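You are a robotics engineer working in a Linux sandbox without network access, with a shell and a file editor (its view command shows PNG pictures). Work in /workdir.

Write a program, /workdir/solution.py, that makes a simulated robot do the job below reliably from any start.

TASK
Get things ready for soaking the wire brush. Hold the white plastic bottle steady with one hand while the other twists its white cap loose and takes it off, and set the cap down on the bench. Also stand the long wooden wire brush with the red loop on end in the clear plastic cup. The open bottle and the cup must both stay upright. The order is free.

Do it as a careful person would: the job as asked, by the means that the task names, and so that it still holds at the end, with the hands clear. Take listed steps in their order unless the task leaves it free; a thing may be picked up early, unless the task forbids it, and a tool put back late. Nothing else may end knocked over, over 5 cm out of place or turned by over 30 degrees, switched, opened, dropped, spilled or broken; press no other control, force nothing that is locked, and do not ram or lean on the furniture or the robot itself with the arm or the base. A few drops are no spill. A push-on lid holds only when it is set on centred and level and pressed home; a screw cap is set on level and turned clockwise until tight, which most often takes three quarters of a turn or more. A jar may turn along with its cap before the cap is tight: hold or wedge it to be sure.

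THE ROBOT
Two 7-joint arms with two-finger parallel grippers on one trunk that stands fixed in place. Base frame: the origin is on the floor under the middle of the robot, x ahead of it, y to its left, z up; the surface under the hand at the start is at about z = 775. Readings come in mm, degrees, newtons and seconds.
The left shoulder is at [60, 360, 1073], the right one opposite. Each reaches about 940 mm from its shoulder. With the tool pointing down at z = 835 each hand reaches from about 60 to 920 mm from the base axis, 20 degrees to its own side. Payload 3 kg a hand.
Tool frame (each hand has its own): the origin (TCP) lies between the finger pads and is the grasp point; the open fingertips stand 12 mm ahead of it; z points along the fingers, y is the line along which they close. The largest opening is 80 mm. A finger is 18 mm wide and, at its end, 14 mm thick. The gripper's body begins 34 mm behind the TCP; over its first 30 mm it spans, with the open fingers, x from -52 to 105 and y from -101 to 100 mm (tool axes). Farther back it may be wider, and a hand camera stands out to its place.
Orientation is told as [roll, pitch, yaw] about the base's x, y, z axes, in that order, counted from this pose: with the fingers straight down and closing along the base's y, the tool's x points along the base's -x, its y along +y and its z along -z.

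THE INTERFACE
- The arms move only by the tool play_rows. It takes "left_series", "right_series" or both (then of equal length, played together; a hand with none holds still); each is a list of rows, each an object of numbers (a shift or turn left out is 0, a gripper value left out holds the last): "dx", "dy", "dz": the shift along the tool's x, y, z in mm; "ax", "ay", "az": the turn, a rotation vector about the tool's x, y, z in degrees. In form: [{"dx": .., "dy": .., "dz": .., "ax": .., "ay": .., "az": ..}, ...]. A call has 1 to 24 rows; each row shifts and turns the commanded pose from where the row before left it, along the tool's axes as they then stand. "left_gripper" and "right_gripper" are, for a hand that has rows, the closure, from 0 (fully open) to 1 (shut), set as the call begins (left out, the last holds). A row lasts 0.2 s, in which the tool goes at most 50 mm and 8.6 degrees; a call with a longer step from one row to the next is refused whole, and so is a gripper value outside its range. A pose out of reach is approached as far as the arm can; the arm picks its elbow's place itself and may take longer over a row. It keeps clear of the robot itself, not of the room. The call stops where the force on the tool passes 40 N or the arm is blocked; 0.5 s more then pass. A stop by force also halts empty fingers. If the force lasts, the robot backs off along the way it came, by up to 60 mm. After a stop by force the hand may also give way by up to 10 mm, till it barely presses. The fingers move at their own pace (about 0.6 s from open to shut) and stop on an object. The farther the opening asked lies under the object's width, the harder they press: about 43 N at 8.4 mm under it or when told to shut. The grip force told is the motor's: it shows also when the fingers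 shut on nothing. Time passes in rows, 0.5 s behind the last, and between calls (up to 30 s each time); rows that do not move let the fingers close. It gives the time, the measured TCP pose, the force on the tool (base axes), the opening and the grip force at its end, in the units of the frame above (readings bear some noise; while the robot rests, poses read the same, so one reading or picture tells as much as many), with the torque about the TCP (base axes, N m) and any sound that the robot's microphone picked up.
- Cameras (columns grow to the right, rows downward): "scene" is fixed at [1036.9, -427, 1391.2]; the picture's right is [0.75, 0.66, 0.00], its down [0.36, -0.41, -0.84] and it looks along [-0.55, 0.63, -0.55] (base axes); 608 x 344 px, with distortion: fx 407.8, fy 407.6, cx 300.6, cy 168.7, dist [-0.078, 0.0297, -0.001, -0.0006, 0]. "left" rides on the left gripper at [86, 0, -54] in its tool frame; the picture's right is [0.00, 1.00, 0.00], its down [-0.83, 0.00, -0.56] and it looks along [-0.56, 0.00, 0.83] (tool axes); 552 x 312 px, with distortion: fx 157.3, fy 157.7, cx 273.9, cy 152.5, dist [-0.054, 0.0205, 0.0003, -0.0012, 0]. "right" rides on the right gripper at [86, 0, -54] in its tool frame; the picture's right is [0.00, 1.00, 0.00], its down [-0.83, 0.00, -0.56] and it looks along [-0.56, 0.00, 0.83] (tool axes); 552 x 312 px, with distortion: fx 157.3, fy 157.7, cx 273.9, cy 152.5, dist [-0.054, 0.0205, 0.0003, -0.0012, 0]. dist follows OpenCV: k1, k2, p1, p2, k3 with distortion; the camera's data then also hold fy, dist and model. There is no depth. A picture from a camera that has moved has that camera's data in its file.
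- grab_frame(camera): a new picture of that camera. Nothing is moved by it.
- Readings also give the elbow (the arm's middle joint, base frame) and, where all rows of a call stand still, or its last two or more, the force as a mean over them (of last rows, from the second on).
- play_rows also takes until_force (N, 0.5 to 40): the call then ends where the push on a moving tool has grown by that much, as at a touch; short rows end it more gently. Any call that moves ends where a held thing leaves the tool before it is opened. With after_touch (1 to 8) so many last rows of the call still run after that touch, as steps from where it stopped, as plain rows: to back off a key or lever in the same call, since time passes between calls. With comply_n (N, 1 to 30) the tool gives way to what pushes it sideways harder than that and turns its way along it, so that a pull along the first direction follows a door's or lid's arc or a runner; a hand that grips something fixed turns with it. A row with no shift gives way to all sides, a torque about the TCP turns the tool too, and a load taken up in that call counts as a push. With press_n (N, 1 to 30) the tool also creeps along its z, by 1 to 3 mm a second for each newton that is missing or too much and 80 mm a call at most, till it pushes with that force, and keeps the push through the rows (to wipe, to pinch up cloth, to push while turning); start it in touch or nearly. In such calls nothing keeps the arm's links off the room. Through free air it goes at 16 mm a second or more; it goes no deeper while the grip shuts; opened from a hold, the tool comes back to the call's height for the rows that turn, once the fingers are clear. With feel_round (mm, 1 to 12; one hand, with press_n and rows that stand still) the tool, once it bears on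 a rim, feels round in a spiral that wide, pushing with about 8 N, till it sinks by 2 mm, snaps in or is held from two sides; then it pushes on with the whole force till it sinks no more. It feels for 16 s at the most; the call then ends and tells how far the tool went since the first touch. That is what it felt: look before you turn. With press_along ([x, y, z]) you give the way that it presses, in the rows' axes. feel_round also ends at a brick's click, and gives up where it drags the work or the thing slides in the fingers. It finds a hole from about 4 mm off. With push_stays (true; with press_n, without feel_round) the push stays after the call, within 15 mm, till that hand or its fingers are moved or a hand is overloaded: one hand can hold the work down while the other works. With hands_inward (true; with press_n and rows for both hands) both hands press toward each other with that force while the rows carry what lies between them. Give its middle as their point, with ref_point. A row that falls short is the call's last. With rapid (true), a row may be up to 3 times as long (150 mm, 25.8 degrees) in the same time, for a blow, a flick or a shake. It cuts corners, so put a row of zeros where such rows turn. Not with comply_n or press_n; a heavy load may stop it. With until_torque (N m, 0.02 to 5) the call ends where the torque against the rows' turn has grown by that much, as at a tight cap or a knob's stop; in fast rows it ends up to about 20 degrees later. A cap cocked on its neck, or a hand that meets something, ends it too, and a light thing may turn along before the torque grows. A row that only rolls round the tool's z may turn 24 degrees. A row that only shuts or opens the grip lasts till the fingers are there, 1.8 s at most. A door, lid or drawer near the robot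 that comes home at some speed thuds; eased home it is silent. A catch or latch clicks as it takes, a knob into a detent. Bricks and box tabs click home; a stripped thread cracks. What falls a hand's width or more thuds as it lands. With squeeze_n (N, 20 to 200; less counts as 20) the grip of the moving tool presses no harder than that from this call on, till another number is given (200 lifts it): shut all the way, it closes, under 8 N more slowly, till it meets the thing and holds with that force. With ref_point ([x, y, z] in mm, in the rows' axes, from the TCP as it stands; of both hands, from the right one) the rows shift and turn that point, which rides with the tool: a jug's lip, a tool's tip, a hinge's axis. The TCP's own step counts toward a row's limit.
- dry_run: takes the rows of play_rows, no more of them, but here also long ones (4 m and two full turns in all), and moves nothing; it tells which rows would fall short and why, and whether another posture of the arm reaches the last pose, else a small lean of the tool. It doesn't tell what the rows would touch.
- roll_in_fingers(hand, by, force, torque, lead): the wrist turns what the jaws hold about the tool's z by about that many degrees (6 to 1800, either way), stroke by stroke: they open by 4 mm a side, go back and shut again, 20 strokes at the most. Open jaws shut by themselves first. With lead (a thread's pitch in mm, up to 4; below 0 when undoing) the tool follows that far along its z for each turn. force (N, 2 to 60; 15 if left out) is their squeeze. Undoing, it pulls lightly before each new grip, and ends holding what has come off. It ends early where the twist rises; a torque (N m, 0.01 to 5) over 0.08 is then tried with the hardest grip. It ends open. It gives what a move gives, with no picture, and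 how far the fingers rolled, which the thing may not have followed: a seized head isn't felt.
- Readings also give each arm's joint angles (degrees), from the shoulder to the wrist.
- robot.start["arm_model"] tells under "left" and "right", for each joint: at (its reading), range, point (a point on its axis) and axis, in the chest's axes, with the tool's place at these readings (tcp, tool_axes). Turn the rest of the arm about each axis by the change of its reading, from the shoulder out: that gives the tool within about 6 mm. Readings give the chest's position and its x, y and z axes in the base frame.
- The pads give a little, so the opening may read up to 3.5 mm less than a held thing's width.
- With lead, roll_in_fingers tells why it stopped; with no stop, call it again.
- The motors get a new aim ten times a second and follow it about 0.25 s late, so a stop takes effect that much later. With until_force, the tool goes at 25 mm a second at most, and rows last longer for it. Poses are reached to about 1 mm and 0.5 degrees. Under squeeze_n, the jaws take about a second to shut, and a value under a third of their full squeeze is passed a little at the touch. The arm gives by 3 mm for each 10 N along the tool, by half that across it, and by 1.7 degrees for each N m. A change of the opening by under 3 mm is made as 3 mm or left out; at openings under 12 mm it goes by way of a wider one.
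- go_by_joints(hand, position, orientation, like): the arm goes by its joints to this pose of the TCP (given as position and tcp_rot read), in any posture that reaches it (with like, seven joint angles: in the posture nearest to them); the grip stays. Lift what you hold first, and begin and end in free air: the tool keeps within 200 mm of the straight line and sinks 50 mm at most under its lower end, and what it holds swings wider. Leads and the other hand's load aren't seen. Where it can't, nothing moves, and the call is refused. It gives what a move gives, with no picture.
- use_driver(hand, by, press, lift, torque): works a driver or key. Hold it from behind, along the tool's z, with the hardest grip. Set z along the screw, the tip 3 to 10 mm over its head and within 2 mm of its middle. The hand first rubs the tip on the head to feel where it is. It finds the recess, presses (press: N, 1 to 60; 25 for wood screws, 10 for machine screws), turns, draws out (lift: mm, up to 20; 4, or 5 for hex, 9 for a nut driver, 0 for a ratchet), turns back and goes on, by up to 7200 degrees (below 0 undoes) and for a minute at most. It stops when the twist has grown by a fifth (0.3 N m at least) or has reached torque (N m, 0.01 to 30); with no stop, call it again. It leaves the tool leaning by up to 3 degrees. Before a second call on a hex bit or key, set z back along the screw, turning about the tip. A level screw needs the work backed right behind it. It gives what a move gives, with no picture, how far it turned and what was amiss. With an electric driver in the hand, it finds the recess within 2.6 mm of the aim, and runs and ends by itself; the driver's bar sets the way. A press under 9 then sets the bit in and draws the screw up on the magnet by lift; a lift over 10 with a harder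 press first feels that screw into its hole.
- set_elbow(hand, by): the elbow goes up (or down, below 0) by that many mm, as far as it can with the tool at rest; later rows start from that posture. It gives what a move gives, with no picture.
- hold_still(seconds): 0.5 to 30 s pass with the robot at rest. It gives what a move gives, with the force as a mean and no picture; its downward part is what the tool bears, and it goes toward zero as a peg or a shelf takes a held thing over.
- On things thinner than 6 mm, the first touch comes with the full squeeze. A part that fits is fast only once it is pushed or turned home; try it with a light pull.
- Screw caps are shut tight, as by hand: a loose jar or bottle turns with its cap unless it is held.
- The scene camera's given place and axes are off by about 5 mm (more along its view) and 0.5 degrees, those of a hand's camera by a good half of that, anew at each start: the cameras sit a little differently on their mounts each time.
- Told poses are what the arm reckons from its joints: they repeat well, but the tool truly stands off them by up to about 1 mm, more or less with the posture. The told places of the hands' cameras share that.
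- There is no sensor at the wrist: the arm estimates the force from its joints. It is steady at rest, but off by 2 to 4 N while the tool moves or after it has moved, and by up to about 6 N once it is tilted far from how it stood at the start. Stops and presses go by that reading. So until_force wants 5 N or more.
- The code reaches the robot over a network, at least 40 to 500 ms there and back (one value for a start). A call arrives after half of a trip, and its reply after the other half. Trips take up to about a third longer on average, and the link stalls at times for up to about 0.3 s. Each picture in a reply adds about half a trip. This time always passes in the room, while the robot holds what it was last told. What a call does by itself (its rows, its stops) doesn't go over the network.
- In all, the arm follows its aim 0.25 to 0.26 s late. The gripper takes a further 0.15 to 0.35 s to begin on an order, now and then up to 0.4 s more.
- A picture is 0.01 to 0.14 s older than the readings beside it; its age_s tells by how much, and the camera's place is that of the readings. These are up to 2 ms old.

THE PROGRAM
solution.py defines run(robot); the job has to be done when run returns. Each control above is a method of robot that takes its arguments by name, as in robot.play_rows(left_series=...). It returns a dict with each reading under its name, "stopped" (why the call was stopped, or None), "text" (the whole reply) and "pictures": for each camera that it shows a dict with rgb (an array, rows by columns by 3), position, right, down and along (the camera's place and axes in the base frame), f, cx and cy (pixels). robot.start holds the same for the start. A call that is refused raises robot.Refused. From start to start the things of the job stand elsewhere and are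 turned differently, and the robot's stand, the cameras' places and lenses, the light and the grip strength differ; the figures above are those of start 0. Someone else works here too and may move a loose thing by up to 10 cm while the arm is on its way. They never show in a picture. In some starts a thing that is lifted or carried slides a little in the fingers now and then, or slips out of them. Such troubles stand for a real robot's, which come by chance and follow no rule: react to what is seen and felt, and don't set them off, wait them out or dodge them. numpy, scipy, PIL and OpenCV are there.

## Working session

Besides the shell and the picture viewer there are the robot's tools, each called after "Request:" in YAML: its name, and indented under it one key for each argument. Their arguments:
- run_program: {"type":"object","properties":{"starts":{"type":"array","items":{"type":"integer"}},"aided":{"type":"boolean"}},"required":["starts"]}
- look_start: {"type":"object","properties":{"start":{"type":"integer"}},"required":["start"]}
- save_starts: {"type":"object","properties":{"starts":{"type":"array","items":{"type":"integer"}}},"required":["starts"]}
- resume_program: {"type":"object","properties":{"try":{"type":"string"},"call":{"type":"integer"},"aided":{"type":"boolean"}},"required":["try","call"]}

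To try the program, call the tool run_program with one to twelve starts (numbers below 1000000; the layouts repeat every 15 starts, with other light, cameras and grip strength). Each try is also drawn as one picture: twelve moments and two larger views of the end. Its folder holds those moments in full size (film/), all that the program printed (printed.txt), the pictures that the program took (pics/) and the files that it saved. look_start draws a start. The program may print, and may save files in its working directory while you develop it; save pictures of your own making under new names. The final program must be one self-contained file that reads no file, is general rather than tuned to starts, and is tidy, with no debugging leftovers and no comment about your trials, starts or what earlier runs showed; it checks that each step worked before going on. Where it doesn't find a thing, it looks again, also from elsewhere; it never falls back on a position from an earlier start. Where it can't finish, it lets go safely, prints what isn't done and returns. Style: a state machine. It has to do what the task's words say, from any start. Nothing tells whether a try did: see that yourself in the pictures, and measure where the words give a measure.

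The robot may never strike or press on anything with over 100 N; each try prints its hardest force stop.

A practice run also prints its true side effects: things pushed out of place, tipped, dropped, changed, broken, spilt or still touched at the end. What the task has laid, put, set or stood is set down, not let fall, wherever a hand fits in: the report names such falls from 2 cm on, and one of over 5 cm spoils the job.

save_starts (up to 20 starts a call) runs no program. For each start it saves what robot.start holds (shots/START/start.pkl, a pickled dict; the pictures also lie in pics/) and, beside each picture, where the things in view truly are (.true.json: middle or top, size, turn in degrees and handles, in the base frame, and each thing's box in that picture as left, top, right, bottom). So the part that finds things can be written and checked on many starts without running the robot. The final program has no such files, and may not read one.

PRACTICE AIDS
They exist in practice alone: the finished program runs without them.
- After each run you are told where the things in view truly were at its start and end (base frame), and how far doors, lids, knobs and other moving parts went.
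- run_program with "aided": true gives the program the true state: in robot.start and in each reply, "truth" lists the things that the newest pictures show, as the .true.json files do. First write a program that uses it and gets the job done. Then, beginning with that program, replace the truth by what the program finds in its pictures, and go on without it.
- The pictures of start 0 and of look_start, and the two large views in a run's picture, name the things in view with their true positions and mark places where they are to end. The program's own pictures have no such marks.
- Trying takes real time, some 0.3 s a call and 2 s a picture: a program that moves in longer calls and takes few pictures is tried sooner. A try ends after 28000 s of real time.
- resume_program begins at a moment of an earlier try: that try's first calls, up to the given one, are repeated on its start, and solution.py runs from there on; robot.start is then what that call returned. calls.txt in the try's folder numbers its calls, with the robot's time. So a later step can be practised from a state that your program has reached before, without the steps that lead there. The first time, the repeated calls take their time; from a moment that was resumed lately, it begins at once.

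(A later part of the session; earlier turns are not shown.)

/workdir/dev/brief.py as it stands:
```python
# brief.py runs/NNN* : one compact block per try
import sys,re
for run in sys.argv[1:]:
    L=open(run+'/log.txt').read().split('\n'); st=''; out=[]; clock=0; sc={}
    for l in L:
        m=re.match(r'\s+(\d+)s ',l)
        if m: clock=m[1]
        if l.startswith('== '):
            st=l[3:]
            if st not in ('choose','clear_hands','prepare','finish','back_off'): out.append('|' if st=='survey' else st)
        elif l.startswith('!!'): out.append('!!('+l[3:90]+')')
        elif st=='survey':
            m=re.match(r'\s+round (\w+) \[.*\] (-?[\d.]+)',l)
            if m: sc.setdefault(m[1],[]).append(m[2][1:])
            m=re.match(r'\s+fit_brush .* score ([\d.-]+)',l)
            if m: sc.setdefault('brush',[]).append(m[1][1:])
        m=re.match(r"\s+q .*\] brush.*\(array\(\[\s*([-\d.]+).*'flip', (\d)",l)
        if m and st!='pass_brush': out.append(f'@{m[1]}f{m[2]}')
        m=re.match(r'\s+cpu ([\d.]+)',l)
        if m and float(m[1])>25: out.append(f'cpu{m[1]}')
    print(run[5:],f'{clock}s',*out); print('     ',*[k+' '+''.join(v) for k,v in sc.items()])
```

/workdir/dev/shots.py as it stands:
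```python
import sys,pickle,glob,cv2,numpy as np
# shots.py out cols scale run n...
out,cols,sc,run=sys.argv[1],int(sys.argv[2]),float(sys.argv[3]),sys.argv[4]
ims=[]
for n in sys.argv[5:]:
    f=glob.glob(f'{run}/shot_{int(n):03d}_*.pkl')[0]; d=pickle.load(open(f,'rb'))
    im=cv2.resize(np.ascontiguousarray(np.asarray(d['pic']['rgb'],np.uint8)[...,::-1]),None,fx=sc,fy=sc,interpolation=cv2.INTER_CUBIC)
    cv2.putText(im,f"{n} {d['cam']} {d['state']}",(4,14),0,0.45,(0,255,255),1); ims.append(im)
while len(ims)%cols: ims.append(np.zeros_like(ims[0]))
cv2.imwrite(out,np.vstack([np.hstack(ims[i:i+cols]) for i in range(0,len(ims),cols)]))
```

Request:
run_program:
  starts: [105,109,110,111,113,114,115,116]
  aided: true

```text
start 105: the program ran to its end; ended at 535 s after 291 calls; force stops 0; side effects: none; picture: runs/037_start105/film.png
truly, at the start (base frame, mm): isopropyl bottle middle [530.0, 115.0, 854.0], turned 54.0 degrees; brass brush middle [803.0, 104.0, 786.0], turned 0.0 degrees; rinse cup middle [698.0, -48.0, 830.0], turned -15.0 degrees; isopropyl bottle cap middle [530.0, 115.0, 928.0], turned 54.0 degrees; grey filament spool middle [572.0, 314.0, 808.0], turned -10.0 degrees; filament dryer lid middle [670.0, -240.0, 888.0], turned to -0.0 degrees (shut 0.0, open 100.0); red filament spool middle [773.0, 326.0, 808.0], turned -12.0 degrees; silver filament spool middle [580.0, 516.0, 808.0], turned -57.0 degrees; filament dryer plug middle [490.0, -140.0, 830.0], turned -6.0 degrees; filament dryer middle [685.0, -240.0, 808.0], turned 90.0 degrees; orange filament spool middle [783.0, 527.0, 808.0], turned -71.0 degrees; filament dryer cord middle [490.0, -287.0, 790.0]
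truly, at the end (base frame, mm): isopropyl bottle middle [530.0, 116.0, 854.0], turned 54.0 degrees; brass brush middle [675.0, -33.0, 873.0], turned 62.0 degrees; rinse cup middle [698.0, -48.0, 830.0], turned -15.0 degrees; empty spool middle [600.0, -534.0, 836.0], turned 10.0 degrees; silver filament spool middle [580.0, 516.0, 808.0], turned -57.0 degrees; winder take up turntable middle [600.0, -534.0, 800.0], turned to -0.0 degrees (shut 0.0, open 360.0); grey filament spool middle [572.0, 314.0, 808.0], turned -10.0 degrees; filament dryer cord middle [490.0, -287.0, 790.0]
truly, parts that move: filament dryer lid turns from 0 (shut) to 100 (open) degrees: -0 at the start, -0 to -0 on the way, -0 at the end; winder take up turntable turns from 0 (shut) to 360 (open) degrees: -0 at the start, -0 to -0 on the way, -0 at the end; flush cutters handle turns from 0 (shut) to 19 (open) degrees: -0 at the start, -0 to -0 on the way, -0 at the end; flush cutters handle turns from 0 (shut) to 19 (open) degrees: -0 at the start, -0 to -0 on the way, -0 at the end; flush cutters handle turns from 0 (shut) to 19 (open) degrees: -0 at the start, -0 to -0 on the way, -0 at the end; filament dryer start button slides from 0 (shut) to 4 (open) mm: -0 at the start, -0 to -0 on the way, -0 at the end; filament dryer heat dial turns from 0 (shut) to 120 (open) degrees: 0 at the start, 0 to 0 on the way, 0 at the end
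hold_bottle unscrew release_bottle set_cap_down take_brush TAKE_BRUSH: the left hand was stopped in row 6 (left hand): the held thing left the tool; the commanded pose is now the measured one
back_off take_brush pass_brush stand_brush Done.

start 109: the program ran to its end; ended at 464 s after 263 calls; force stops 0; side effects: ipa bottle was pushed out of place; picture: runs/037_start109/film.png
truly, at the start (base frame, mm): isopropyl bottle middle [652.0, -35.0, 854.0], turned 150.0 degrees; brass brush middle [896.0, 56.0, 786.0], turned -86.0 degrees; rinse cup middle [635.0, 102.0, 830.0], turned -75.0 degrees; isopropyl bottle cap middle [652.0, -35.0, 928.0], turned 150.0 degrees; filament dryer lid middle [620.0, -240.0, 888.0], turned to -0.0 degrees (shut 0.0, open 100.0); filament dryer plug middle [440.0, -140.0, 830.0], turned -6.0 degrees; grey filament spool middle [522.0, 314.0, 808.0], turned -10.0 degrees; red filament spool middle [723.0, 326.0, 808.0], turned -12.0 degrees; filament dryer middle [635.0, -240.0, 808.0], turned 90.0 degrees; filament dryer cord middle [440.0, -287.0, 790.0]; filament dryer start button middle [768.0, -142.0, 819.0], slid to -0.0 (shut 0.0, open 4.0); silver filament spool middle [530.0, 516.0, 808.0], turned -57.0 degrees
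truly, at the end (base frame, mm): isopropyl bottle middle [558.0, -1.0, 854.0], turned 150.0 degrees; brass brush middle [622.0, 87.0, 877.0], turned -47.0 degrees; rinse cup middle [635.0, 102.0, 830.0], turned -74.0 degrees; empty spool middle [550.0, -534.0, 836.0], turned 10.0 degrees; silver filament spool middle [530.0, 516.0, 808.0], turned -57.0 degrees; winder take up turntable middle [550.0, -534.0, 800.0], turned to -0.0 degrees (shut 0.0, open 360.0); grey filament spool middle [522.0, 314.0, 808.0], turned -10.0 degrees; filament dryer cord middle [440.0, -287.0, 790.0]; filament dryer lid middle [620.0, -240.0, 888.0], turned to -0.0 degrees (shut 0.0, open 100.0)
truly, parts that move: filament dryer lid turns from 0 (shut) to 100 (open) degrees: -0 at the start, -0 to -0 on the way, -0 at the end; filament dryer start button slides from 0 (shut) to 4 (open) mm: -0 at the start, -0 to -0 on the way, -0 at the end; winder take up turntable turns from 0 (shut) to 360 (open) degrees: -0 at the start, -0 to -0 on the way, -0 at the end; flush cutters handle turns from 0 (shut) to 19 (open) degrees: -0 at the start, -0 to -0 on the way, -0 at the end; flush cutters handle turns from 0 (shut) to 19 (open) degrees: -0 at the start, -0 to -0 on the way, -0 at the end; filament dryer heat dial turns from 0 (shut) to 120 (open) degrees: 0 at the start, 0 to 0 on the way, 0 at the end; filament dryer power switch turns from 0 (shut) to 44 (open) degrees: -0 at the start, -0 to -0 on the way, -0 at the end; flush cutters handle turns from 0 (shut) to 19 (open) degrees: -0 at the start, -0 to -0 on the way, -0 at the end
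move_bottle hold_bottle unscrew release_bottle set_cap_down take_brush stand_brush Done.

start 110: the program ran to its end; ended at 803 s after 460 calls; force stops 0; side effects: none; picture: runs/037_start110/film.png
truly, at the start (base frame, mm): isopropyl bottle middle [410.0, -97.0, 854.0], turned 121.0 degrees; brass brush middle [808.0, -57.0, 786.0], turned -107.0 degrees; rinse cup middle [427.0, 80.0, 830.0], turned 95.0 degrees; filament dryer lid middle [570.0, -290.0, 888.0], turned to -0.0 degrees (shut 0.0, open 100.0); isopropyl bottle cap middle [410.0, -97.0, 928.0], turned 120.0 degrees; filament dryer plug middle [390.0, -190.0, 830.0], turned -6.0 degrees; filament dryer middle [585.0, -290.0, 808.0], turned 90.0 degrees; filament dryer cord middle [390.0, -337.0, 790.0]; red filament spool middle [673.0, 276.0, 808.0], turned -12.0 degrees; filament dryer heat dial middle [723.0, -325.0, 824.0], turned to 0.0 degrees (shut 0.0, open 120.0); filament dryer start button middle [718.0, -192.0, 819.0], slid to -0.0 (shut 0.0, open 4.0); grey filament spool middle [472.0, 264.0, 808.0], turned -10.0 degrees; filament dryer power switch middle [730.0, -384.0, 822.0], turned to -0.0 degrees (shut 0.0, open 44.0)
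truly, at the end (base frame, mm): isopropyl bottle middle [414.0, -99.0, 854.0], turned 125.0 degrees; brass brush middle [409.0, 84.0, 877.0], turned -110.0 degrees; rinse cup middle [429.0, 78.0, 830.0], turned 94.0 degrees; empty spool middle [500.0, -584.0, 836.0], turned 10.0 degrees; silver filament spool middle [480.0, 466.0, 808.0], turned -57.0 degrees; filament dryer lid middle [570.0, -290.0, 888.0], turned to -0.0 degrees (shut 0.0, open 100.0); winder take up turntable middle [500.0, -584.0, 800.0], turned to -0.0 degrees (shut 0.0, open 360.0); filament dryer cord middle [390.0, -337.0, 790.0]; white filament spool middle [475.0, 667.0, 808.0], turned -92.0 degrees; grey filament spool middle [472.0, 264.0, 808.0], turned -10.0 degrees
truly, parts that move: filament dryer lid turns from 0 (shut) to 100 (open) degrees: -0 at the start, -0 to -0 on the way, -0 at the end; filament dryer heat dial turns from 0 (shut) to 120 (open) degrees: 0 at the start, 0 to 0 on the way, 0 at the end; filament dryer start button slides from 0 (shut) to 4 (open) mm: -0 at the start, -0 to -0 on the way, -0 at the end; filament dryer power switch turns from 0 (shut) to 44 (open) degrees: -0 at the start, -0 to -0 on the way, -0 at the end; winder take up turntable turns from 0 (shut) to 360 (open) degrees: -0 at the start, -0 to -0 on the way, -0 at the end; flush cutters handle turns from 0 (shut) to 19 (open) degrees: -0 at the start, -0 to -0 on the way, -0 at the end; flush cutters handle turns from 0 (shut) to 19 (open) degrees: -0 at the start, -0 to -0 on the way, -0 at the end; flush cutters handle turns from 0 (shut) to 19 (open) degrees: -0 at the start, -0 to -0 on the way, -0 at the end
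move_bottle hold_bottle HOLD_BOTTLE: the bottle isn't seen where it was
back_off hold_bottle HOLD_BOTTLE: the bottle isn't seen where it was
back_off hold_bottle unscrew release_bottle set_cap_down take_brush TAKE_BRUSH: the right hand was stopped in row 5 (right hand): the held thing left the tool; the commanded pose is now the measured one
back_off take_brush stand_brush move_bottle return_bottle Done.

start 111: the program ran to its end; ended at 475 s after 285 calls; force stops 0; side effects: none; picture: runs/037_start111/film.png
truly, at the start (base frame, mm): isopropyl bottle middle [541.0, -86.0, 854.0], turned 89.0 degrees; brass brush middle [531.0, 91.0, 786.0], turned 79.0 degrees; rinse cup middle [713.0, 69.0, 830.0], turned -70.0 degrees; isopropyl bottle cap middle [541.0, -86.0, 928.0], turned 89.0 degrees; grey filament spool middle [572.0, 264.0, 808.0], turned -10.0 degrees; filament dryer lid middle [670.0, -290.0, 888.0], turned to -0.0 degrees (shut 0.0, open 100.0); filament dryer plug middle [490.0, -190.0, 830.0], turned -6.0 degrees; red filament spool middle [773.0, 276.0, 808.0], turned -12.0 degrees; silver filament spool middle [580.0, 466.0, 808.0], turned -57.0 degrees; filament dryer middle [685.0, -290.0, 808.0], turned 90.0 degrees; filament dryer cord middle [490.0, -337.0, 790.0]; orange filament spool middle [783.0, 477.0, 808.0], turned -71.0 degrees; filament dryer start button middle [818.0, -192.0, 819.0], slid to -0.0 (shut 0.0, open 4.0)
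truly, at the end (base frame, mm): isopropyl bottle middle [541.0, -86.0, 854.0], turned 89.0 degrees; brass brush middle [692.0, 51.0, 873.0], turned 135.0 degrees; rinse cup middle [713.0, 69.0, 830.0], turned -70.0 degrees; empty spool middle [600.0, -584.0, 836.0], turned 10.0 degrees; silver filament spool middle [580.0, 466.0, 808.0], turned -57.0 degrees; filament dryer cord middle [490.0, -337.0, 790.0]; filament dryer lid middle [670.0, -290.0, 888.0], turned to -0.0 degrees (shut 0.0, open 100.0); winder take up turntable middle [600.0, -584.0, 800.0], turned to -0.0 degrees (shut 0.0, open 360.0)
truly, parts that move: filament dryer lid turns from 0 (shut) to 100 (open) degrees: -0 at the start, -0 to -0 on the way, -0 at the end; filament dryer start button slides from 0 (shut) to 4 (open) mm: -0 at the start, -0 to -0 on the way, -0 at the end; winder take up turntable turns from 0 (shut) to 360 (open) degrees: -0 at the start, -0 to -0 on the way, -0 at the end; flush cutters handle turns from 0 (shut) to 19 (open) degrees: -0 at the start, -0 to -0 on the way, -0 at the end; flush cutters handle turns from 0 (shut) to 19 (open) degrees: -0 at the start, -0 to -0 on the way, -0 at the end; flush cutters handle turns from 0 (shut) to 19 (open) degrees: -0 at the start, -0 to -0 on the way, -0 at the end; filament dryer heat dial turns from 0 (shut) to 120 (open) degrees: 0 at the start, 0 to 0 on the way, 0 at the end; filament dryer power switch turns from 0 (shut) to 44 (open) degrees: -0 at the start, -0 to -0 on the way, -0 at the end
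hold_bottle unscrew release_bottle set_cap_down take_brush TAKE_BRUSH: the brush isn't seen where it was
back_off take_brush pass_brush stand_brush Done.

start 113: the program ran to its end; ended at 486 s after 291 calls; force stops 0; side effects: none; picture: runs/037_start113/film.png
truly, at the start (base frame, mm): isopropyl bottle middle [520.0, -97.0, 854.0], turned -61.0 degrees; brass brush middle [823.0, -90.0, 786.0], turned 76.0 degrees; rinse cup middle [652.0, -16.0, 830.0], turned 86.0 degrees; isopropyl bottle cap middle [520.0, -97.0, 928.0], turned -61.0 degrees; filament dryer lid middle [670.0, -340.0, 888.0], turned to -0.0 degrees (shut 0.0, open 100.0); filament dryer plug middle [490.0, -240.0, 830.0], turned -6.0 degrees; grey filament spool middle [572.0, 214.0, 808.0], turned -10.0 degrees; red filament spool middle [773.0, 226.0, 808.0], turned -12.0 degrees; filament dryer middle [685.0, -340.0, 808.0], turned 90.0 degrees; filament dryer cord middle [490.0, -387.0, 790.0]; silver filament spool middle [580.0, 416.0, 808.0], turned -57.0 degrees; filament dryer start button middle [818.0, -242.0, 819.0], slid to -0.0 (shut 0.0, open 4.0); orange filament spool middle [783.0, 427.0, 808.0], turned -71.0 degrees; filament dryer heat dial middle [823.0, -375.0, 824.0], turned to 0.0 degrees (shut 0.0, open 120.0); flush cutters handle middle [876.0, 52.0, 780.0], turned to -0.0 degrees (shut 0.0, open 19.0); flush cutters middle [889.0, 105.0, 780.0], turned 57.0 degrees
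truly, at the end (base frame, mm): isopropyl bottle middle [518.0, -98.0, 854.0], turned -63.0 degrees; brass brush middle [633.0, 6.0, 881.0], turned 30.0 degrees; rinse cup middle [652.0, -16.0, 830.0], turned 86.0 degrees; filament dryer cord middle [490.0, -387.0, 790.0]; silver filament spool middle [580.0, 416.0, 808.0], turned -57.0 degrees; filament dryer lid middle [670.0, -340.0, 888.0], turned to -0.0 degrees (shut 0.0, open 100.0); empty spool middle [600.0, -634.0, 836.0], turned 10.0 degrees; filament dryer plug middle [490.0, -240.0, 830.0], turned -6.0 degrees; white filament spool middle [575.0, 617.0, 808.0], turned -92.0 degrees
truly, parts that move: filament dryer lid turns from 0 (shut) to 100 (open) degrees: -0 at the start, -0 to -0 on the way, -0 at the end; filament dryer start button slides from 0 (shut) to 4 (open) mm: -0 at the start, -0 to -0 on the way, -0 at the end; filament dryer heat dial turns from 0 (shut) to 120 (open) degrees: 0 at the start, 0 to 0 on the way, 0 at the end; flush cutters handle turns from 0 (shut) to 19 (open) degrees: -0 at the start, -0 to -0 on the way, -0 at the end; flush cutters handle turns from 0 (shut) to 19 (open) degrees: -0 at the start, -0 to -0 on the way, -0 at the end; flush cutters handle turns from 0 (shut) to 19 (open) degrees: -0 at the start, -0 to -0 on the way, -0 at the end; filament dryer power switch turns from 0 (shut) to 44 (open) degrees: -0 at the start, -0 to -0 on the way, -0 at the end
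hold_bottle unscrew release_bottle set_cap_down take_brush TAKE_BRUSH: the brush isn't seen where it was
back_off take_brush pass_brush stand_brush Done.

start 114: the program ran to its end; ended at 524 s after 322 calls; force stops 0; side effects: none; picture: runs/037_start114/film.png
truly, at the start (base frame, mm): isopropyl bottle middle [409.0, 81.0, 854.0], turned 43.0 degrees; brass brush middle [819.0, -82.0, 786.0], turned -87.0 degrees; rinse cup middle [536.0, 73.0, 830.0], turned 39.0 degrees; filament dryer lid middle [570.0, -290.0, 888.0], turned to -0.0 degrees (shut 0.0, open 100.0); filament dryer start button middle [718.0, -192.0, 819.0], slid to -0.0 (shut 0.0, open 4.0); filament dryer middle [585.0, -290.0, 808.0], turned 90.0 degrees; filament dryer heat dial middle [723.0, -325.0, 824.0], turned to 0.0 degrees (shut 0.0, open 120.0); filament dryer plug middle [390.0, -190.0, 830.0], turned -6.0 degrees; spent desiccant canister middle [790.0, -150.0, 801.0], turned 70.0 degrees; isopropyl bottle cap middle [409.0, 81.0, 928.0], turned 43.0 degrees; filament dryer power switch middle [730.0, -384.0, 822.0], turned to -0.0 degrees (shut 0.0, open 44.0); spent desiccant canister middle [840.0, -150.0, 801.0], turned 70.0 degrees; grey filament spool middle [472.0, 264.0, 808.0], turned -10.0 degrees; filament dryer cord middle [390.0, -337.0, 790.0]; untrimmed phone stand middle [820.0, -370.0, 815.0], turned 90.0 degrees; silver filament spool middle [480.0, 466.0, 808.0], turned -57.0 degrees
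truly, at the end (base frame, mm): isopropyl bottle middle [411.0, 81.0, 854.0], turned 46.0 degrees; brass brush middle [515.0, 68.0, 879.0], turned -127.0 degrees; rinse cup middle [536.0, 73.0, 830.0], turned 39.0 degrees; empty spool middle [500.0, -584.0, 836.0], turned 10.0 degrees; silver filament spool middle [480.0, 466.0, 808.0], turned -57.0 degrees; filament dryer lid middle [570.0, -290.0, 888.0], turned to -0.0 degrees (shut 0.0, open 100.0); winder take up turntable middle [500.0, -584.0, 800.0], turned to -0.0 degrees (shut 0.0, open 360.0); filament dryer cord middle [390.0, -337.0, 790.0]; white filament spool middle [475.0, 667.0, 808.0], turned -92.0 degrees; grey filament spool middle [472.0, 264.0, 808.0], turned -10.0 degrees
truly, parts that move: filament dryer lid turns from 0 (shut) to 100 (open) degrees: -0 at the start, -0 to -0 on the way, -0 at the end; filament dryer start button slides from 0 (shut) to 4 (open) mm: -0 at the start, -0 to -0 on the way, -0 at the end; filament dryer heat dial turns from 0 (shut) to 120 (open) degrees: 0 at the start, 0 to 0 on the way, 0 at the end; filament dryer power switch turns from 0 (shut) to 44 (open) degrees: -0 at the start, -0 to -0 on the way, -0 at the end; winder take up turntable turns from 0 (shut) to 360 (open) degrees: -0 at the start, -0 to -0 on the way, -0 at the end; flush cutters handle turns from 0 (shut) to 19 (open) degrees: -0 at the start, -0 to -0 on the way, -0 at the end; flush cutters handle turns from 0 (shut) to 19 (open) degrees: -0 at the start, -0 to -0 on the way, -0 at the end; flush cutters handle turns from 0 (shut) to 19 (open) degrees: -0 at the start, -0 to -0 on the way, -0 at the end
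hold_bottle unscrew release_bottle set_cap_down push_brush push_brush take_brush stand_brush Done.

start 115: the program ran to its end; ended at 491 s after 320 calls; force stops 0; side effects: none; picture: runs/037_start115/film.png
truly, at the start (base frame, mm): isopropyl bottle middle [603.0, -7.0, 854.0], turned -111.0 degrees; brass brush middle [753.0, 4.0, 786.0], turned 0.0 degrees; rinse cup middle [837.0, -40.0, 830.0], turned -109.0 degrees; isopropyl bottle cap middle [603.0, -7.0, 928.0], turned -111.0 degrees; filament dryer lid middle [620.0, -340.0, 888.0], turned to -0.0 degrees (shut 0.0, open 100.0); grey filament spool middle [522.0, 214.0, 808.0], turned -10.0 degrees; filament dryer plug middle [440.0, -240.0, 830.0], turned -6.0 degrees; filament dryer middle [635.0, -340.0, 808.0], turned 90.0 degrees; red filament spool middle [723.0, 226.0, 808.0], turned -12.0 degrees; filament dryer start button middle [768.0, -242.0, 819.0], slid to -0.0 (shut 0.0, open 4.0); silver filament spool middle [530.0, 416.0, 808.0], turned -57.0 degrees; filament dryer cord middle [440.0, -387.0, 790.0]; spent desiccant canister middle [840.0, -200.0, 801.0], turned 70.0 degrees
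truly, at the end (base frame, mm): isopropyl bottle middle [602.0, -8.0, 854.0], turned -111.0 degrees; brass brush middle [806.0, -38.0, 877.0], turned 92.0 degrees; rinse cup middle [837.0, -40.0, 830.0], turned -109.0 degrees; filament dryer lid middle [620.0, -340.0, 888.0], turned to -0.0 degrees (shut 0.0, open 100.0); silver filament spool middle [530.0, 416.0, 808.0], turned -57.0 degrees; filament dryer cord middle [440.0, -387.0, 790.0]; empty spool middle [550.0, -634.0, 836.0], turned 10.0 degrees; white filament spool middle [525.0, 617.0, 808.0], turned -92.0 degrees; filament dryer plug middle [440.0, -240.0, 830.0], turned -6.0 degrees; winder take up turntable middle [550.0, -634.0, 800.0], turned to -0.0 degrees (shut 0.0, open 360.0)
truly, parts that move: filament dryer lid turns from 0 (shut) to 100 (open) degrees: -0 at the start, -0 to -0 on the way, -0 at the end; filament dryer start button slides from 0 (shut) to 4 (open) mm: -0 at the start, -0 to -0 on the way, -0 at the end; winder take up turntable turns from 0 (shut) to 360 (open) degrees: -0 at the start, -0 to -0 on the way, -0 at the end; flush cutters handle turns from 0 (shut) to 19 (open) degrees: -0 at the start, -0 to -0 on the way, -0 at the end; flush cutters handle turns from 0 (shut) to 19 (open) degrees: -0 at the start, -0 to -0 on the way, -0 at the end; filament dryer heat dial turns from 0 (shut) to 120 (open) degrees: 0 at the start, 0 to 0 on the way, 0 at the end; flush cutters handle turns from 0 (shut) to 19 (open) degrees: -0 at the start, -0 to -0 on the way, -0 at the end
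hold_bottle unscrew release_bottle set_cap_down drag_brush take_brush pass_brush PASS_BRUSH: the right fingers are 0 mm apart, so they don't hold the brush
back_off pass_brush stand_brush Done.

start 116: the program ran to its end; ended at 585 s after 346 calls; force stops 0; side effects: none; picture: runs/037_start116/film.png
truly, at the start (base frame, mm): isopropyl bottle middle [581.0, -125.0, 854.0], turned 171.0 degrees; brass brush middle [595.0, 54.0, 786.0], turned 92.0 degrees; rinse cup middle [715.0, -54.0, 830.0], turned 136.0 degrees; isopropyl bottle cap middle [581.0, -125.0, 928.0], turned 171.0 degrees; filament dryer lid middle [670.0, -340.0, 888.0], turned to -0.0 degrees (shut 0.0, open 100.0); grey filament spool middle [572.0, 214.0, 808.0], turned -10.0 degrees; filament dryer plug middle [490.0, -240.0, 830.0], turned -6.0 degrees; red filament spool middle [773.0, 226.0, 808.0], turned -12.0 degrees; silver filament spool middle [580.0, 416.0, 808.0], turned -57.0 degrees; filament dryer middle [685.0, -340.0, 808.0], turned 90.0 degrees; filament dryer cord middle [490.0, -387.0, 790.0]; orange filament spool middle [783.0, 427.0, 808.0], turned -71.0 degrees
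truly, at the end (base frame, mm): isopropyl bottle middle [581.0, -125.0, 854.0], turned 171.0 degrees; brass brush middle [686.0, -62.0, 880.0], turned 99.0 degrees; rinse cup middle [715.0, -54.0, 830.0], turned 136.0 degrees; filament dryer cord middle [490.0, -387.0, 790.0]; silver filament spool middle [580.0, 416.0, 808.0], turned -57.0 degrees; filament dryer lid middle [670.0, -340.0, 888.0], turned to -0.0 degrees (shut 0.0, open 100.0); empty spool middle [600.0, -634.0, 836.0], turned 10.0 degrees; filament dryer plug middle [490.0, -240.0, 830.0], turned -6.0 degrees; white filament spool middle [575.0, 617.0, 808.0], turned -92.0 degrees
truly, parts that move: filament dryer lid turns from 0 (shut) to 100 (open) degrees: -0 at the start, -0 to -0 on the way, -0 at the end; flush cutters handle turns from 0 (shut) to 19 (open) degrees: -0 at the start, -0 to -0 on the way, -0 at the end; flush cutters handle turns from 0 (shut) to 19 (open) degrees: -0 at the start, -0 to -0 on the way, -0 at the end; flush cutters handle turns from 0 (shut) to 19 (open) degrees: -0 at the start, -0 to -0 on the way, -0 at the end; filament dryer start button slides from 0 (shut) to 4 (open) mm: -0 at the start, -0 to -0 on the way, -0 at the end; filament dryer heat dial turns from 0 (shut) to 120 (open) degrees: 0 at the start, 0 to 0 on the way, 0 at the end; filament dryer power switch turns from 0 (shut) to 44 (open) degrees: -0 at the start, -0 to -0 on the way, -0 at the end
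hold_bottle unscrew release_bottle set_cap_down push_brush take_brush TAKE_BRUSH: the left hand was stopped in row 6 (left hand): the held thing left the tool; the commanded pose is now the measured one
back_off take_brush pass_brush stand_brush Done.
```

```bash
cd /workdir; python dev/brief.py runs/037*; for k in cup bottle drop; do echo $k $(grep -c OK tmp/mc/$k.txt) / $(wc -l < tmp/mc/$k.txt); grep BAD tmp/mc/$k.txt; done
```

```text
037_start105 535s | hold_bottle unscrew release_bottle set_cap_down | take_brush @-8.6f0 !!(the left hand was stopped in row 6 (left hand): the held thing left the tool; the comma) | take_brush @-7.8f1 pass_brush stand_brush |
      bottle .55.53.53.53 cup .59.60.60.51 brush .31.11.10.02.03.02.32.11.10.03.01.02.30.10.10.03.01.02.11.10.09.21.21.07 cap .80.81.80
037_start109 464s | cpu39.1 move_bottle | hold_bottle unscrew release_bottle set_cap_down | take_brush @-67.9f0 stand_brush |
      bottle .50.52.51.50 cup .64.59.61.56 brush .30.14.13.04.04.03.30.14.13.04.03.04.30.14.12.04.03.04.14.10.12.33.21.14 cap .81.81
037_start110 803s | move_bottle | hold_bottle !!(the bottle isn't seen where it was) | hold_bottle !!(the bottle isn't seen where it was) | hold_bottle unscrew release_bottle set_cap_down | take_brush @-68.7f1 !!(the right hand was stopped in row 5 (right hand): the held thing left the tool; the com) | take_brush @-68.5f0 stand_brush | return_bottle move_bottle |
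      bottle .54.50.50.51.47.47.47.52 cup .73.72.70.72.68.69.66.68 brush .32.11.13.01.01.01.33.11.13.01.01.01.32.11.13.01.01.01.33.11.13.01.01.01.32.12.12.01.01.01.33.11.10.01.01.01.11.11.08.24.19.18.11.11.11.24.19.18 cap .79.78.78.77
037_start111 475s | hold_bottle unscrew release_bottle set_cap_down | take_brush !!(the brush isn't seen where it was) | take_brush @83.3f1 pass_brush stand_brush |
      bottle .53.51.51.51 cup .51.54.55.49 brush .46.17.16.05.05.03.45.16.15.05.05.03.45.14.09.05.05.03.10.05.06.17.15.05 cap .67.68.67
037_start113 486s | hold_bottle unscrew release_bottle set_cap_down | take_brush !!(the brush isn't seen where it was) | take_brush @84.3f1 pass_brush stand_brush |
      bottle .53.50.49.50 cup .74.75.74.64 brush .31.13.14.02.02.01.30.12.14.02.01.02.26.12.12.02.01.02.12.12.10.28.13.14 cap .81.82.82
037_start114 524s | hold_bottle unscrew release_bottle set_cap_down | push_brush | push_brush | take_brush @-68.3f0 stand_brush |
      bottle .58.57.57.57.57 cup .54.61.60.60.56 brush .35.12.14.05.06.05.34.13.14.04.06.05.34.12.13.04.06.05.32.12.13.04.04.05.13.11.10.26.24.16 cap .84.83.81.83
037_start115 491s | hold_bottle unscrew release_bottle set_cap_down | drag_brush | take_brush @30.2f1 pass_brush !!(the right fingers are 0 mm apart, so they don't hold the brush) pass_brush stand_brush |
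      bottle .53.50.50.50 cup .38.43.42.37 brush .33.13.09.00.00.00.32.11.13.00.00.00.32.11.13.00.00.00.11.04.07.26.19.23 cap .78.79.78
037_start116 585s | hold_bottle unscrew release_bottle set_cap_down | push_brush | take_brush @82.8f1 !!(the left hand was stopped in row 6 (left hand): the held thing left the tool; the comma) | take_brush @84.4f1 pass_brush stand_brush |
      bottle .53.50.51.51.50 cup .63.62.63.63.56 brush .56.26.25.02.02.01.57.27.26.02.01.02.57.28.26.02.01.03.57.28.26.02.01.02.13.13.11.26.18.13 cap .81.82.82.82
cup 42 / 45
0 0 BAD 3s exit[-120.0.]m16 hold[1s] take@3f0#0[1s]
3 3 BAD 11s exit[-120.0.]m8 hold[1s] NONE[9s]
15 0 BAD 4s exit[-120.0.]m16 hold[2s] take@-8f0#0[1s]
bottle 45 / 45
drop 18 / 20
11 11 BAD 11s NONE[10s]
19 4 BAD 17s NONE[17s]
```

```bash
cd /workdir; for s in 105 110 116; do echo "#### $s"; grep -n -B12 -A1 'held thing left' runs/037_start$s/log.txt | cut -c1-230 | head -16; done
```

```text
#### 105
256-    round cup [698.  -48.5] 0.67 [0.06, 0.67]
257-    fit_brush [798.8 102.7 775. ] score 0.74 centre [798.8 102.7 786. ] truth [803.0, 104.0, 786.0] turn [0.  0.  0.2] tipshift [-0.2  0.1  0. ]
258-   288s play_rows left [796.4  94.4 808. ] F=[ 0.5  0.6 -0.9] gap=42.1  G 
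259-   292s play_rows left [795.3  94.5 788.1] F=[-0.2  0.4 -0.4] gap=42.1  G 
260-   shot 65 left
261-   shot 66 right
262-    fit_brush [799.5 103.  775. ] score 0.55 centre [799.5 103.  786. ] truth [803.0, 104.0, 786.0] turn [ 0.   0.  -0.4] tipshift [1.4 0.3 0. ]
263-   q [ 17.1  66.3   4.9  55.3  -5.   58.4 -74.6] brush (array([-8.6,  4.1, 13.1]), 'flip', 0)
264-   296s play_rows left [794.8  95.1 788.5] F=[0.1 0.  1.4] gap=15.1   
265-   297s play_rows left [794.8  95.1 788.5] F=[0.2 0.1 1.3] gap=15.1   
266-   301s play_rows right [ 400.6 -481.8 1178.8] F=[-0.8  0.3  0.8] gap=79.9   
267-   303s play_rows right [ 400.3 -480.6 1179.8] F=[-0.1 -1.2 -0.1] gap=79.9   
268:   305s play_rows left [796.   95.3 845.9] F=[ 0.  -0.9 -1.2] gap=0.0   stopped in row 6 (left hand): the held thing left the tool; 
269:!! the left hand was stopped in row 6 (left hand): the held thing left the tool; the commanded pose is now the measured one
270-   cpu 2.5
#### 110
503-    round bottle [561.   28.2] 0.01 [0.0, 0.01]
504-    round cup [334.2 -54.5] 0.00 [0.0, 0.0]
505-    fit_brush [811.1 -54.6 775. ] score 0.58 centre [811.1 -54.6 786. ] truth [808.0, -57.0, 786.0] turn [0. 0. 1.] tipshift [2. 3. 0.]
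506-   524s play_rows right [744.7 -40.3 810. ] F=[1.1 0.5 0.2] gap=42.1 L8=34 G 
507-   527s play_rows right [743.5 -40.  789.4] F=[ 1.  -0.2  0.1] gap=42.1 L9=20 G 
508-   shot 125 left
509-   shot 126 right
510-    fit_brush [811.  -53.8 775. ] score 0.48 centre [811.  -53.8 786. ] truth [808.0, -57.0, 786.0] turn [0.  0.  0.6] tipshift [0.3 1.8 0. ]
511-   q [ 36.6  55.4 -13.3  80.    3.5  37.3  43.3] brush with its loop (array([-68.7,  -4.9,  14.4]), 'flip', 1)
512-   530s play_rows right [743.6 -40.  789.6] F=[ 0.9 -0.2  0.1] gap=26.1 L9=20  
513-   531s play_rows right [743.6 -40.  789.6] F=[ 0.9 -0.2  0.1] gap=26.1 L9=20  
514-   535s play_rows left [ 399.4  479.7 1179.8] F=[ 1.1 -0.1  0.9] gap=80.0   
515:   537s play_rows right [743.2 -40.6 826.4] F=[ 1.3 -0.3 -0.3] gap=0.0   stopped in row 5 (right hand): the held thing left the tool;
516:!! the right hand was stopped in row 5 (right hand): the held thing left the tool; the commanded pose is now the measured one
517-   cpu 2.2
#### 116
342-    round cup [715.  -54.5] 0.54 [0.0, 0.54]
343-    fit_brush [597.5  25.7 775. ] score 0.77 centre [597.5  25.7 786. ] truth [597.0, 25.0, 786.0] turn [ 0.   0.  -1.6] tipshift [0.6 2.6 0. ]
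344-   347s play_rows left [513.8  21.2 810.3] F=[0.8 0.3 1.8] gap=42.0  G 
345-   350s play_rows left [514.   20.2 789.7] F=[ 0.9 -1.1  2.4] gap=42.0  G 
346-   shot 85 left
347-   shot 86 right
348-    fit_brush [596.6  25.9 775. ] score 0.77 centre [596.6  25.9 786. ] truth [597.0, 25.0, 786.0] turn [ 0.   0.  -2.4] tipshift [-1.2  4.5  0. ]
349-   q [  75.7   36.7  -32.6  128.2   25.8   12.1 -147. ] brush (array([82.8, -2.3, 14.7]), 'flip', 1)
350-   353s play_rows left [513.8  21.1 789.8] F=[ 1.6 -1.9  2.8] gap=28.2   
351-   354s play_rows left [513.8  21.1 789.8] F=[ 1.5 -1.8  2.7] gap=28.2   
352-   359s play_rows right [ 398.5 -479.7 1179.5] F=[0.5 0.1 0.1] gap=80.0   
353-   360s play_rows right [ 400.  -479.8 1180.3] F=[-1.9  1.3 -0.8] gap=80.0   
354:   362s play_rows left [512.7  18.7 843.6] F=[ 1.  -0.9  1.8] gap=3.6   stopped in row 6 (left hand): the held thing left the tool; 
355:!! the left hand was stopped in row 6 (left hand): the held thing left the tool; the commanded pose is now the measured one
356-   cpu 2.4
```

```bash
cd /workdir; grep -n -E '^(scene|truth|==|   route|   cpu)' runs/037_start109/log.txt | cut -c1-260 | grep -v -E 'choose|cpu [0-3]\.' ; echo; for s in 111 113; do grep -E '^(scene|truth|!!)' runs/037_start$s/log.txt | cut -c1-200; done
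```

```text
1:== prepare
10:== survey
36:   cpu 9.4
37:scene [651.2 -35.8 775. ] [634.2 101.8 775. ] None (array([896.4,  57.3, 775. ]), 4) False
38:truth [652.0, -35.0, 854.0] [635.0, 102.0, 830.0] [652.0, -35.0, 928.0] [896.0, 56.0, 786.0]
40:   cpu 39.1
41:== move_bottle
42:   route left merit 35 [] [array([ 651.2,  -35.8, 1100. ]), array([ 651.2,  -35.8, 1003. ]), array([651.2, -35.8, 933. ]), array([557.3,  -1.5, 933. ]), array([ 557.3,   -1.5, 1003. ])] yaw 0 q [ 96.3  35.8 -70.3 106.7  37.4  65.   12.2]
77:== clear_hands
83:== survey
108:   cpu 8.9
109:scene [558.   -0.8 775. ] [634.2 101.8 775. ] None (array([896.4,  57.3, 775. ]), 4) False
110:truth [558.0, 0.0, 854.0] [635.0, 102.0, 830.0] [558.0, 0.0, 928.0] [896.0, 56.0, 786.0]
113:== hold_bottle
114:   route left merit 37 [] [array([ 473.,   22., 1100.]), array([473.,  22., 923.]), array([521.3,   9.1, 868. ]), array([550.3,   1.3, 868. ])] yaw -15 q [ -89.   -37.5  131.   126.2 -145.9   32.9 -170.5]
172:== unscrew
173:   route right merit 27 [] [array([ 559.4,   -1. , 1100. ]), array([559.4,  -1. , 979. ]), array([559.4,  -1. , 934. ]), array([559.4,  -1. , 934. ])] yaw -160 q [  52.4   21.5  -17.8  111.8    8.7   47.9 -170. ]
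205:== release_bottle
214:== set_cap_down
255:== clear_hands
260:== survey
285:   cpu 7.2
286:scene [557.8  -1.2 775. ] [634.2 101.5 775. ] [439.2  41.2 775. ] (array([896.1,  56.7, 775. ]), 3) False
287:truth [558.0, -1.0, 854.0] [635.0, 102.0, 830.0] [440.0, 41.0, 783.0] [896.0, 56.0, 786.0]
290:== take_brush
291:   route left merit 29 [] [array([ 783. ,   48.2, 1100. ]), array([828. ,  48.2, 975.7]), array([828. ,  48.2, 790.7])] yaw -177 q [  24.8   66.3   -2.8   61.2  -13.4   33.6 -142.6]
349:== stand_brush
350:   route left merit 47 [array([ 711.6,   58.9, 1039. ]), array([ 641.4,   70.3, 1092.4]), array([ 616.1,   81.6, 1118.3])] [array([ 616.1,   81.6, 1118.3]), array([ 616.1,   81.6, 1118.3]), array([ 616.1,   81.6, 1078.3]), array([616.1,  81.6, 948.3]), arr
396:== clear_hands
401:== survey
427:   cpu 7.0
428:scene [558.2  -1.  775. ] [634.8 101.8 775. ] [439.5  41.5 775. ] None True
429:truth [558.0, -1.0, 854.0] [635.0, 102.0, 830.0] [440.0, 41.0, 783.0] [622.0, 87.0, 877.0]
431:   cpu 6.3
432:== finish

scene [541.5 -86.  775. ] [712.5  69.2 775. ] None (array([529.1,  91.1, 775. ]), 169) False
truth [541.0, -86.0, 854.0] [713.0, 69.0, 830.0] [541.0, -86.0, 928.0] [531.0, 91.0, 786.0]
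scene [541.5 -85.5 775. ] [712.5  69.8 775. ] [760.8 -37.5 775. ] (array([529. ,  91.3, 775. ]), 169) False
truth [541.0, -86.0, 854.0] [713.0, 69.0, 830.0] [759.0, -38.0, 783.0] [531.0, 91.0, 786.0]
!! the brush isn't seen where it was
scene [541.8 -85.8 775. ] [712.5  69.5 775. ] [760.5 -37.8 775. ] (array([556.2,  39.1, 775. ]), 173) False
truth [541.0, -86.0, 854.0] [713.0, 69.0, 830.0] [759.0, -38.0, 783.0] [559.0, 39.0, 786.0]
scene [541.5 -85.5 775. ] [712.5  70.  775. ] [760.5 -37.8 775. ] None True
truth [541.0, -86.0, 854.0] [713.0, 69.0, 830.0] [759.0, -38.0, 783.0] [692.0, 51.0, 873.0]
scene [520.8 -97.8 775. ] [651.5 -16.5 775. ] None (array([821.4, -92.6, 775. ]), 166) False
truth [520.0, -97.0, 854.0] [652.0, -16.0, 830.0] [520.0, -97.0, 928.0] [823.0, -90.0, 786.0]
scene [518.8 -98.8 775. ] [651.2 -16.8 775. ] [501.  21. 775.] (array([821.7, -92.4, 775. ]), 166) False
truth [518.0, -98.0, 854.0] [652.0, -16.0, 830.0] [500.0, 21.0, 783.0] [823.0, -90.0, 786.0]
!! the brush isn't seen where it was
scene [518.5 -98.8 775. ] [651.2 -16.8 775. ] [500.8  20.8 775. ] (array([ 892. , -121.9,  775. ]), 165) False
truth [518.0, -98.0, 854.0] [652.0, -16.0, 830.0] [500.0, 21.0, 783.0] [893.0, -119.0, 786.0]
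scene [518.8 -98.8 775. ] [651.5 -17.  775. ] [500.8  20.8 775. ] None True
truth [518.0, -98.0, 854.0] [652.0, -16.0, 830.0] [500.0, 21.0, 783.0] [633.0, 6.0, 881.0]
```

```bash
cd /workdir; awk '/== hold_bottle/{n++} n>=1&&n<=2' runs/037_start110/log.txt | awk '/== hold_bottle/{p=1} /== back_off/{p=0} p' | cut -c1-250; grep -E '^(scene|truth|!!)' runs/037_start110/log.txt | cut -c1-200 | head -8
```

```text
== hold_bottle
   route left merit 48 [] [array([ 586.1,  -15.6, 1100. ]), array([586.1, -15.6, 923. ]), array([569. , -62.5, 868. ]), array([558.7, -90.7, 868. ])] yaw -110 q [  27.4   41.6    1.   100.7   83.2   68.9 -139.6]
   152s go_by_joints left [ 586.5  -16.2 1100.4] F=[-1.1 -1.9  0.5] gap=80.0   
   156s play_rows right [ 557.2 -338.7 1089.6] F=[ 1.3 -0.2 -0.6] gap=80.0   
   157s play_rows left [ 585.8  -15.8 1040.9] F=[-1.  -1.3  0.3] gap=80.0   
   shot 25 left
   shot 26 right
    round bottle [557.  -95.5] 0.35 [0.15, 0.35]
    round cup [449.2 -33. ] 0.18 [-0.0, 0.19]
   160s play_rows left [ 585.9  -15.4 1011.7] F=[-1.6 -2.1  0.9] gap=80.0  G 
   shot 27 left
   shot 28 right
    round bottle [557. -96.] 0.36 [0.23, 0.35]
    round cup [430.   75.8] 0.18 [0.0, 0.18]
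   164s play_rows left [586.3 -16.  982.5] F=[-0.8 -1.7  0.2] gap=80.0  G 
   shot 29 left
   shot 30 right
    round bottle [558.2 -94. ] 0.37 [0.29, 0.35]
    round cup [439.8 -33. ] 0.19 [0.08, 0.21]
   167s play_rows left [586.4 -15.5 952.6] F=[-1.3 -2.1  0.4] gap=80.0  G 
   shot 31 left
   shot 32 right
    round bottle [558.  -94.5] 0.39 [0.35, 0.34]
    round cup [430.   75.8] 0.17 [0.0, 0.17]
   170s play_rows left [586.  -15.7 922.3] F=[-1.  -2.3  0.9] gap=80.0  G 
   shot 33 left
   shot 34 right
    round bottle [558.  -94.2] 0.39 [0.34, 0.36]
    round cup [430.  76.] 0.18 [0.0, 0.18]
    refine (array([558. , -94.2, 775. ]), np.float64(0.39127612192428246)) from [556.  -98.2 775. ] truth [556.0, -96.0, 854.0]
   173s play_rows left [580.9 -30.2 904.3] F=[-1.5 -1.8 -0.5] gap=80.0  G 
   shot 35 left
   shot 36 right
    round bottle [557.8 -94.8] 0.35 [0.31, 0.31]
    round cup [356.  -38.8] 0.20 [0.2, 0.0]
   176s play_rows left [575.3 -46.1 885.9] F=[-1.  -2.5  0.2] gap=80.0  G 
   shot 37 left
   shot 38 right
    round bottle [557.5 -95.8] 0.32 [0.28, 0.28]
    round cup [360.2 -45. ] 0.25 [0.25, 0.0]
   179s play_rows left [569.5 -60.  868.1] F=[-2.3 -1.9  0.9] gap=80.0  G 
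   shot 39 left
   shot 40 right
    round bottle [557.5 -95. ] 0.26 [0.22, 0.22]
!! the bottle isn't seen where it was
   cpu 2.5
== hold_bottle
   route left merit 47 [] [array([ 579. ,  -13.2, 1100. ]), array([579. , -13.2, 923. ]), array([566.1, -61.5, 868. ]), array([558.3, -90.5, 868. ])] yaw -105 q [  53.4   43.9  -29.   104.3  102.1   80.1 -139.8]
   235s go_by_joints left [ 578.5  -13.2 1100. ] F=[-1.2 -2.6 -1.4] gap=80.0   
   238s play_rows right [ 555.7 -338.5 1090.2] F=[ 1.4 -0.4  0.7] gap=80.0   
   240s play_rows left [ 578.9  -12.9 1040.8] F=[-1.6 -0.9 -0.1] gap=80.0   
   shot 47 left
   shot 48 right
    round bottle [557. -96.] 0.35 [0.15, 0.34]
    round cup [439.2 -31.2] 0.22 [-0.0, 0.23]
   243s play_rows left [ 579.3  -12.7 1012.1] F=[-0.1 -2.1 -0.6] gap=80.0  G 
   shot 49 left
   shot 50 right
    round bottle [557.2 -95.8] 0.37 [0.24, 0.35]
    round cup [430.8  75. ] 0.20 [0.0, 0.2]
   246s play_rows left [579.2 -13.2 981.9] F=[-1.6 -2.3  0.1] gap=80.0  G 
   shot 51 left
   shot 52 right
    round bottle [557.8 -94.5] 0.38 [0.29, 0.35]
    round cup [430.5  73.5] 0.21 [0.0, 0.21]
   249s play_rows left [579.  -14.  952.3] F=[-1.2 -2.1  0.4] gap=80.0  G 
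   shot 53 left
   shot 54 right
    round bottle [558.  -94.2] 0.40 [0.35, 0.36]
    round cup [431.   75.8] 0.21 [0.0, 0.21]
   252s play_rows left [578.6 -13.2 923.6] F=[ 0.3 -1.7  0.7] gap=80.0  G 
   shot 55 left
   shot 56 right
    round bottle [557.5 -94.2] 0.38 [0.32, 0.36]
    round cup [430.8  75. ] 0.21 [0.0, 0.21]
    refine (array([557.5, -94.2, 775. ]), np.float64(0.38479214860285527)) from [556.2 -98.2 775. ] truth [556.0, -96.0, 854.0]
   256s play_rows left [574.8 -28.2 904.3] F=[-0.8 -1.4  0.6] gap=80.0  G 
   shot 57 left
   shot 58 right
    round bottle [557.6 -94.8] 0.35 [0.3, 0.31]
    round cup [430.8  74. ] 0.21 [0.0, 0.21]
   258s play_rows left [570.3 -43.8 886.6] F=[ 0.2 -2.3  1.4] gap=80.0  G 
   shot 59 left
   shot 60 right
    round bottle [557.4 -95.2] 0.34 [0.3, 0.28]
    round cup [355.  -53.8] 0.22 [0.22, 0.0]
   261s play_rows left [566.7 -59.9 868.1] F=[-0.6 -1.2  1.4] gap=80.0  G 
   shot 61 left
   shot 62 right
    round bottle [557.6 -95.5] 0.31 [0.29, 0.22]
    round cup [430.8  74. ] 0.22 [0.0, 0.22]
   264s play_rows left [558.8 -88.5 867.8] F=[-1.  -1.1  0.3] gap=80.0  G 
   shot 63 left
   shot 64 right
    round bottle [557.4 -96.2] 0.21 [0.19, 0.14]
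!! the bottle isn't seen where it was
   cpu 2.4
scene [410.5 -98.8 775. ] [428.   79.2 775. ] None (array([810.3, -56.3, 775. ]), -17) False
truth [410.0, -97.0, 854.0] [427.0, 80.0, 830.0] [410.0, -97.0, 928.0] [808.0, -57.0, 786.0]
scene [556.  -98.2 775. ] [428.   79.5 775. ] None (array([810.2, -56.5, 775. ]), -18) False
truth [556.0, -96.0, 854.0] [427.0, 80.0, 830.0] [556.0, -96.0, 928.0] [808.0, -57.0, 786.0]
!! the bottle isn't seen where it was
scene [556.2 -98.2 775. ] [428.   79.2 775. ] None (array([810.2, -56.6, 775. ]), -18) False
truth [556.0, -96.0, 854.0] [427.0, 80.0, 830.0] [556.0, -96.0, 928.0] [808.0, -57.0, 786.0]
!! the bottle isn't seen where it was
```

```bash
cd /workdir; python dev/shots.py tmp/a.png 2 1.4 runs/037_start110 33 34 39 40 63 64
```

```text
(no output)
```

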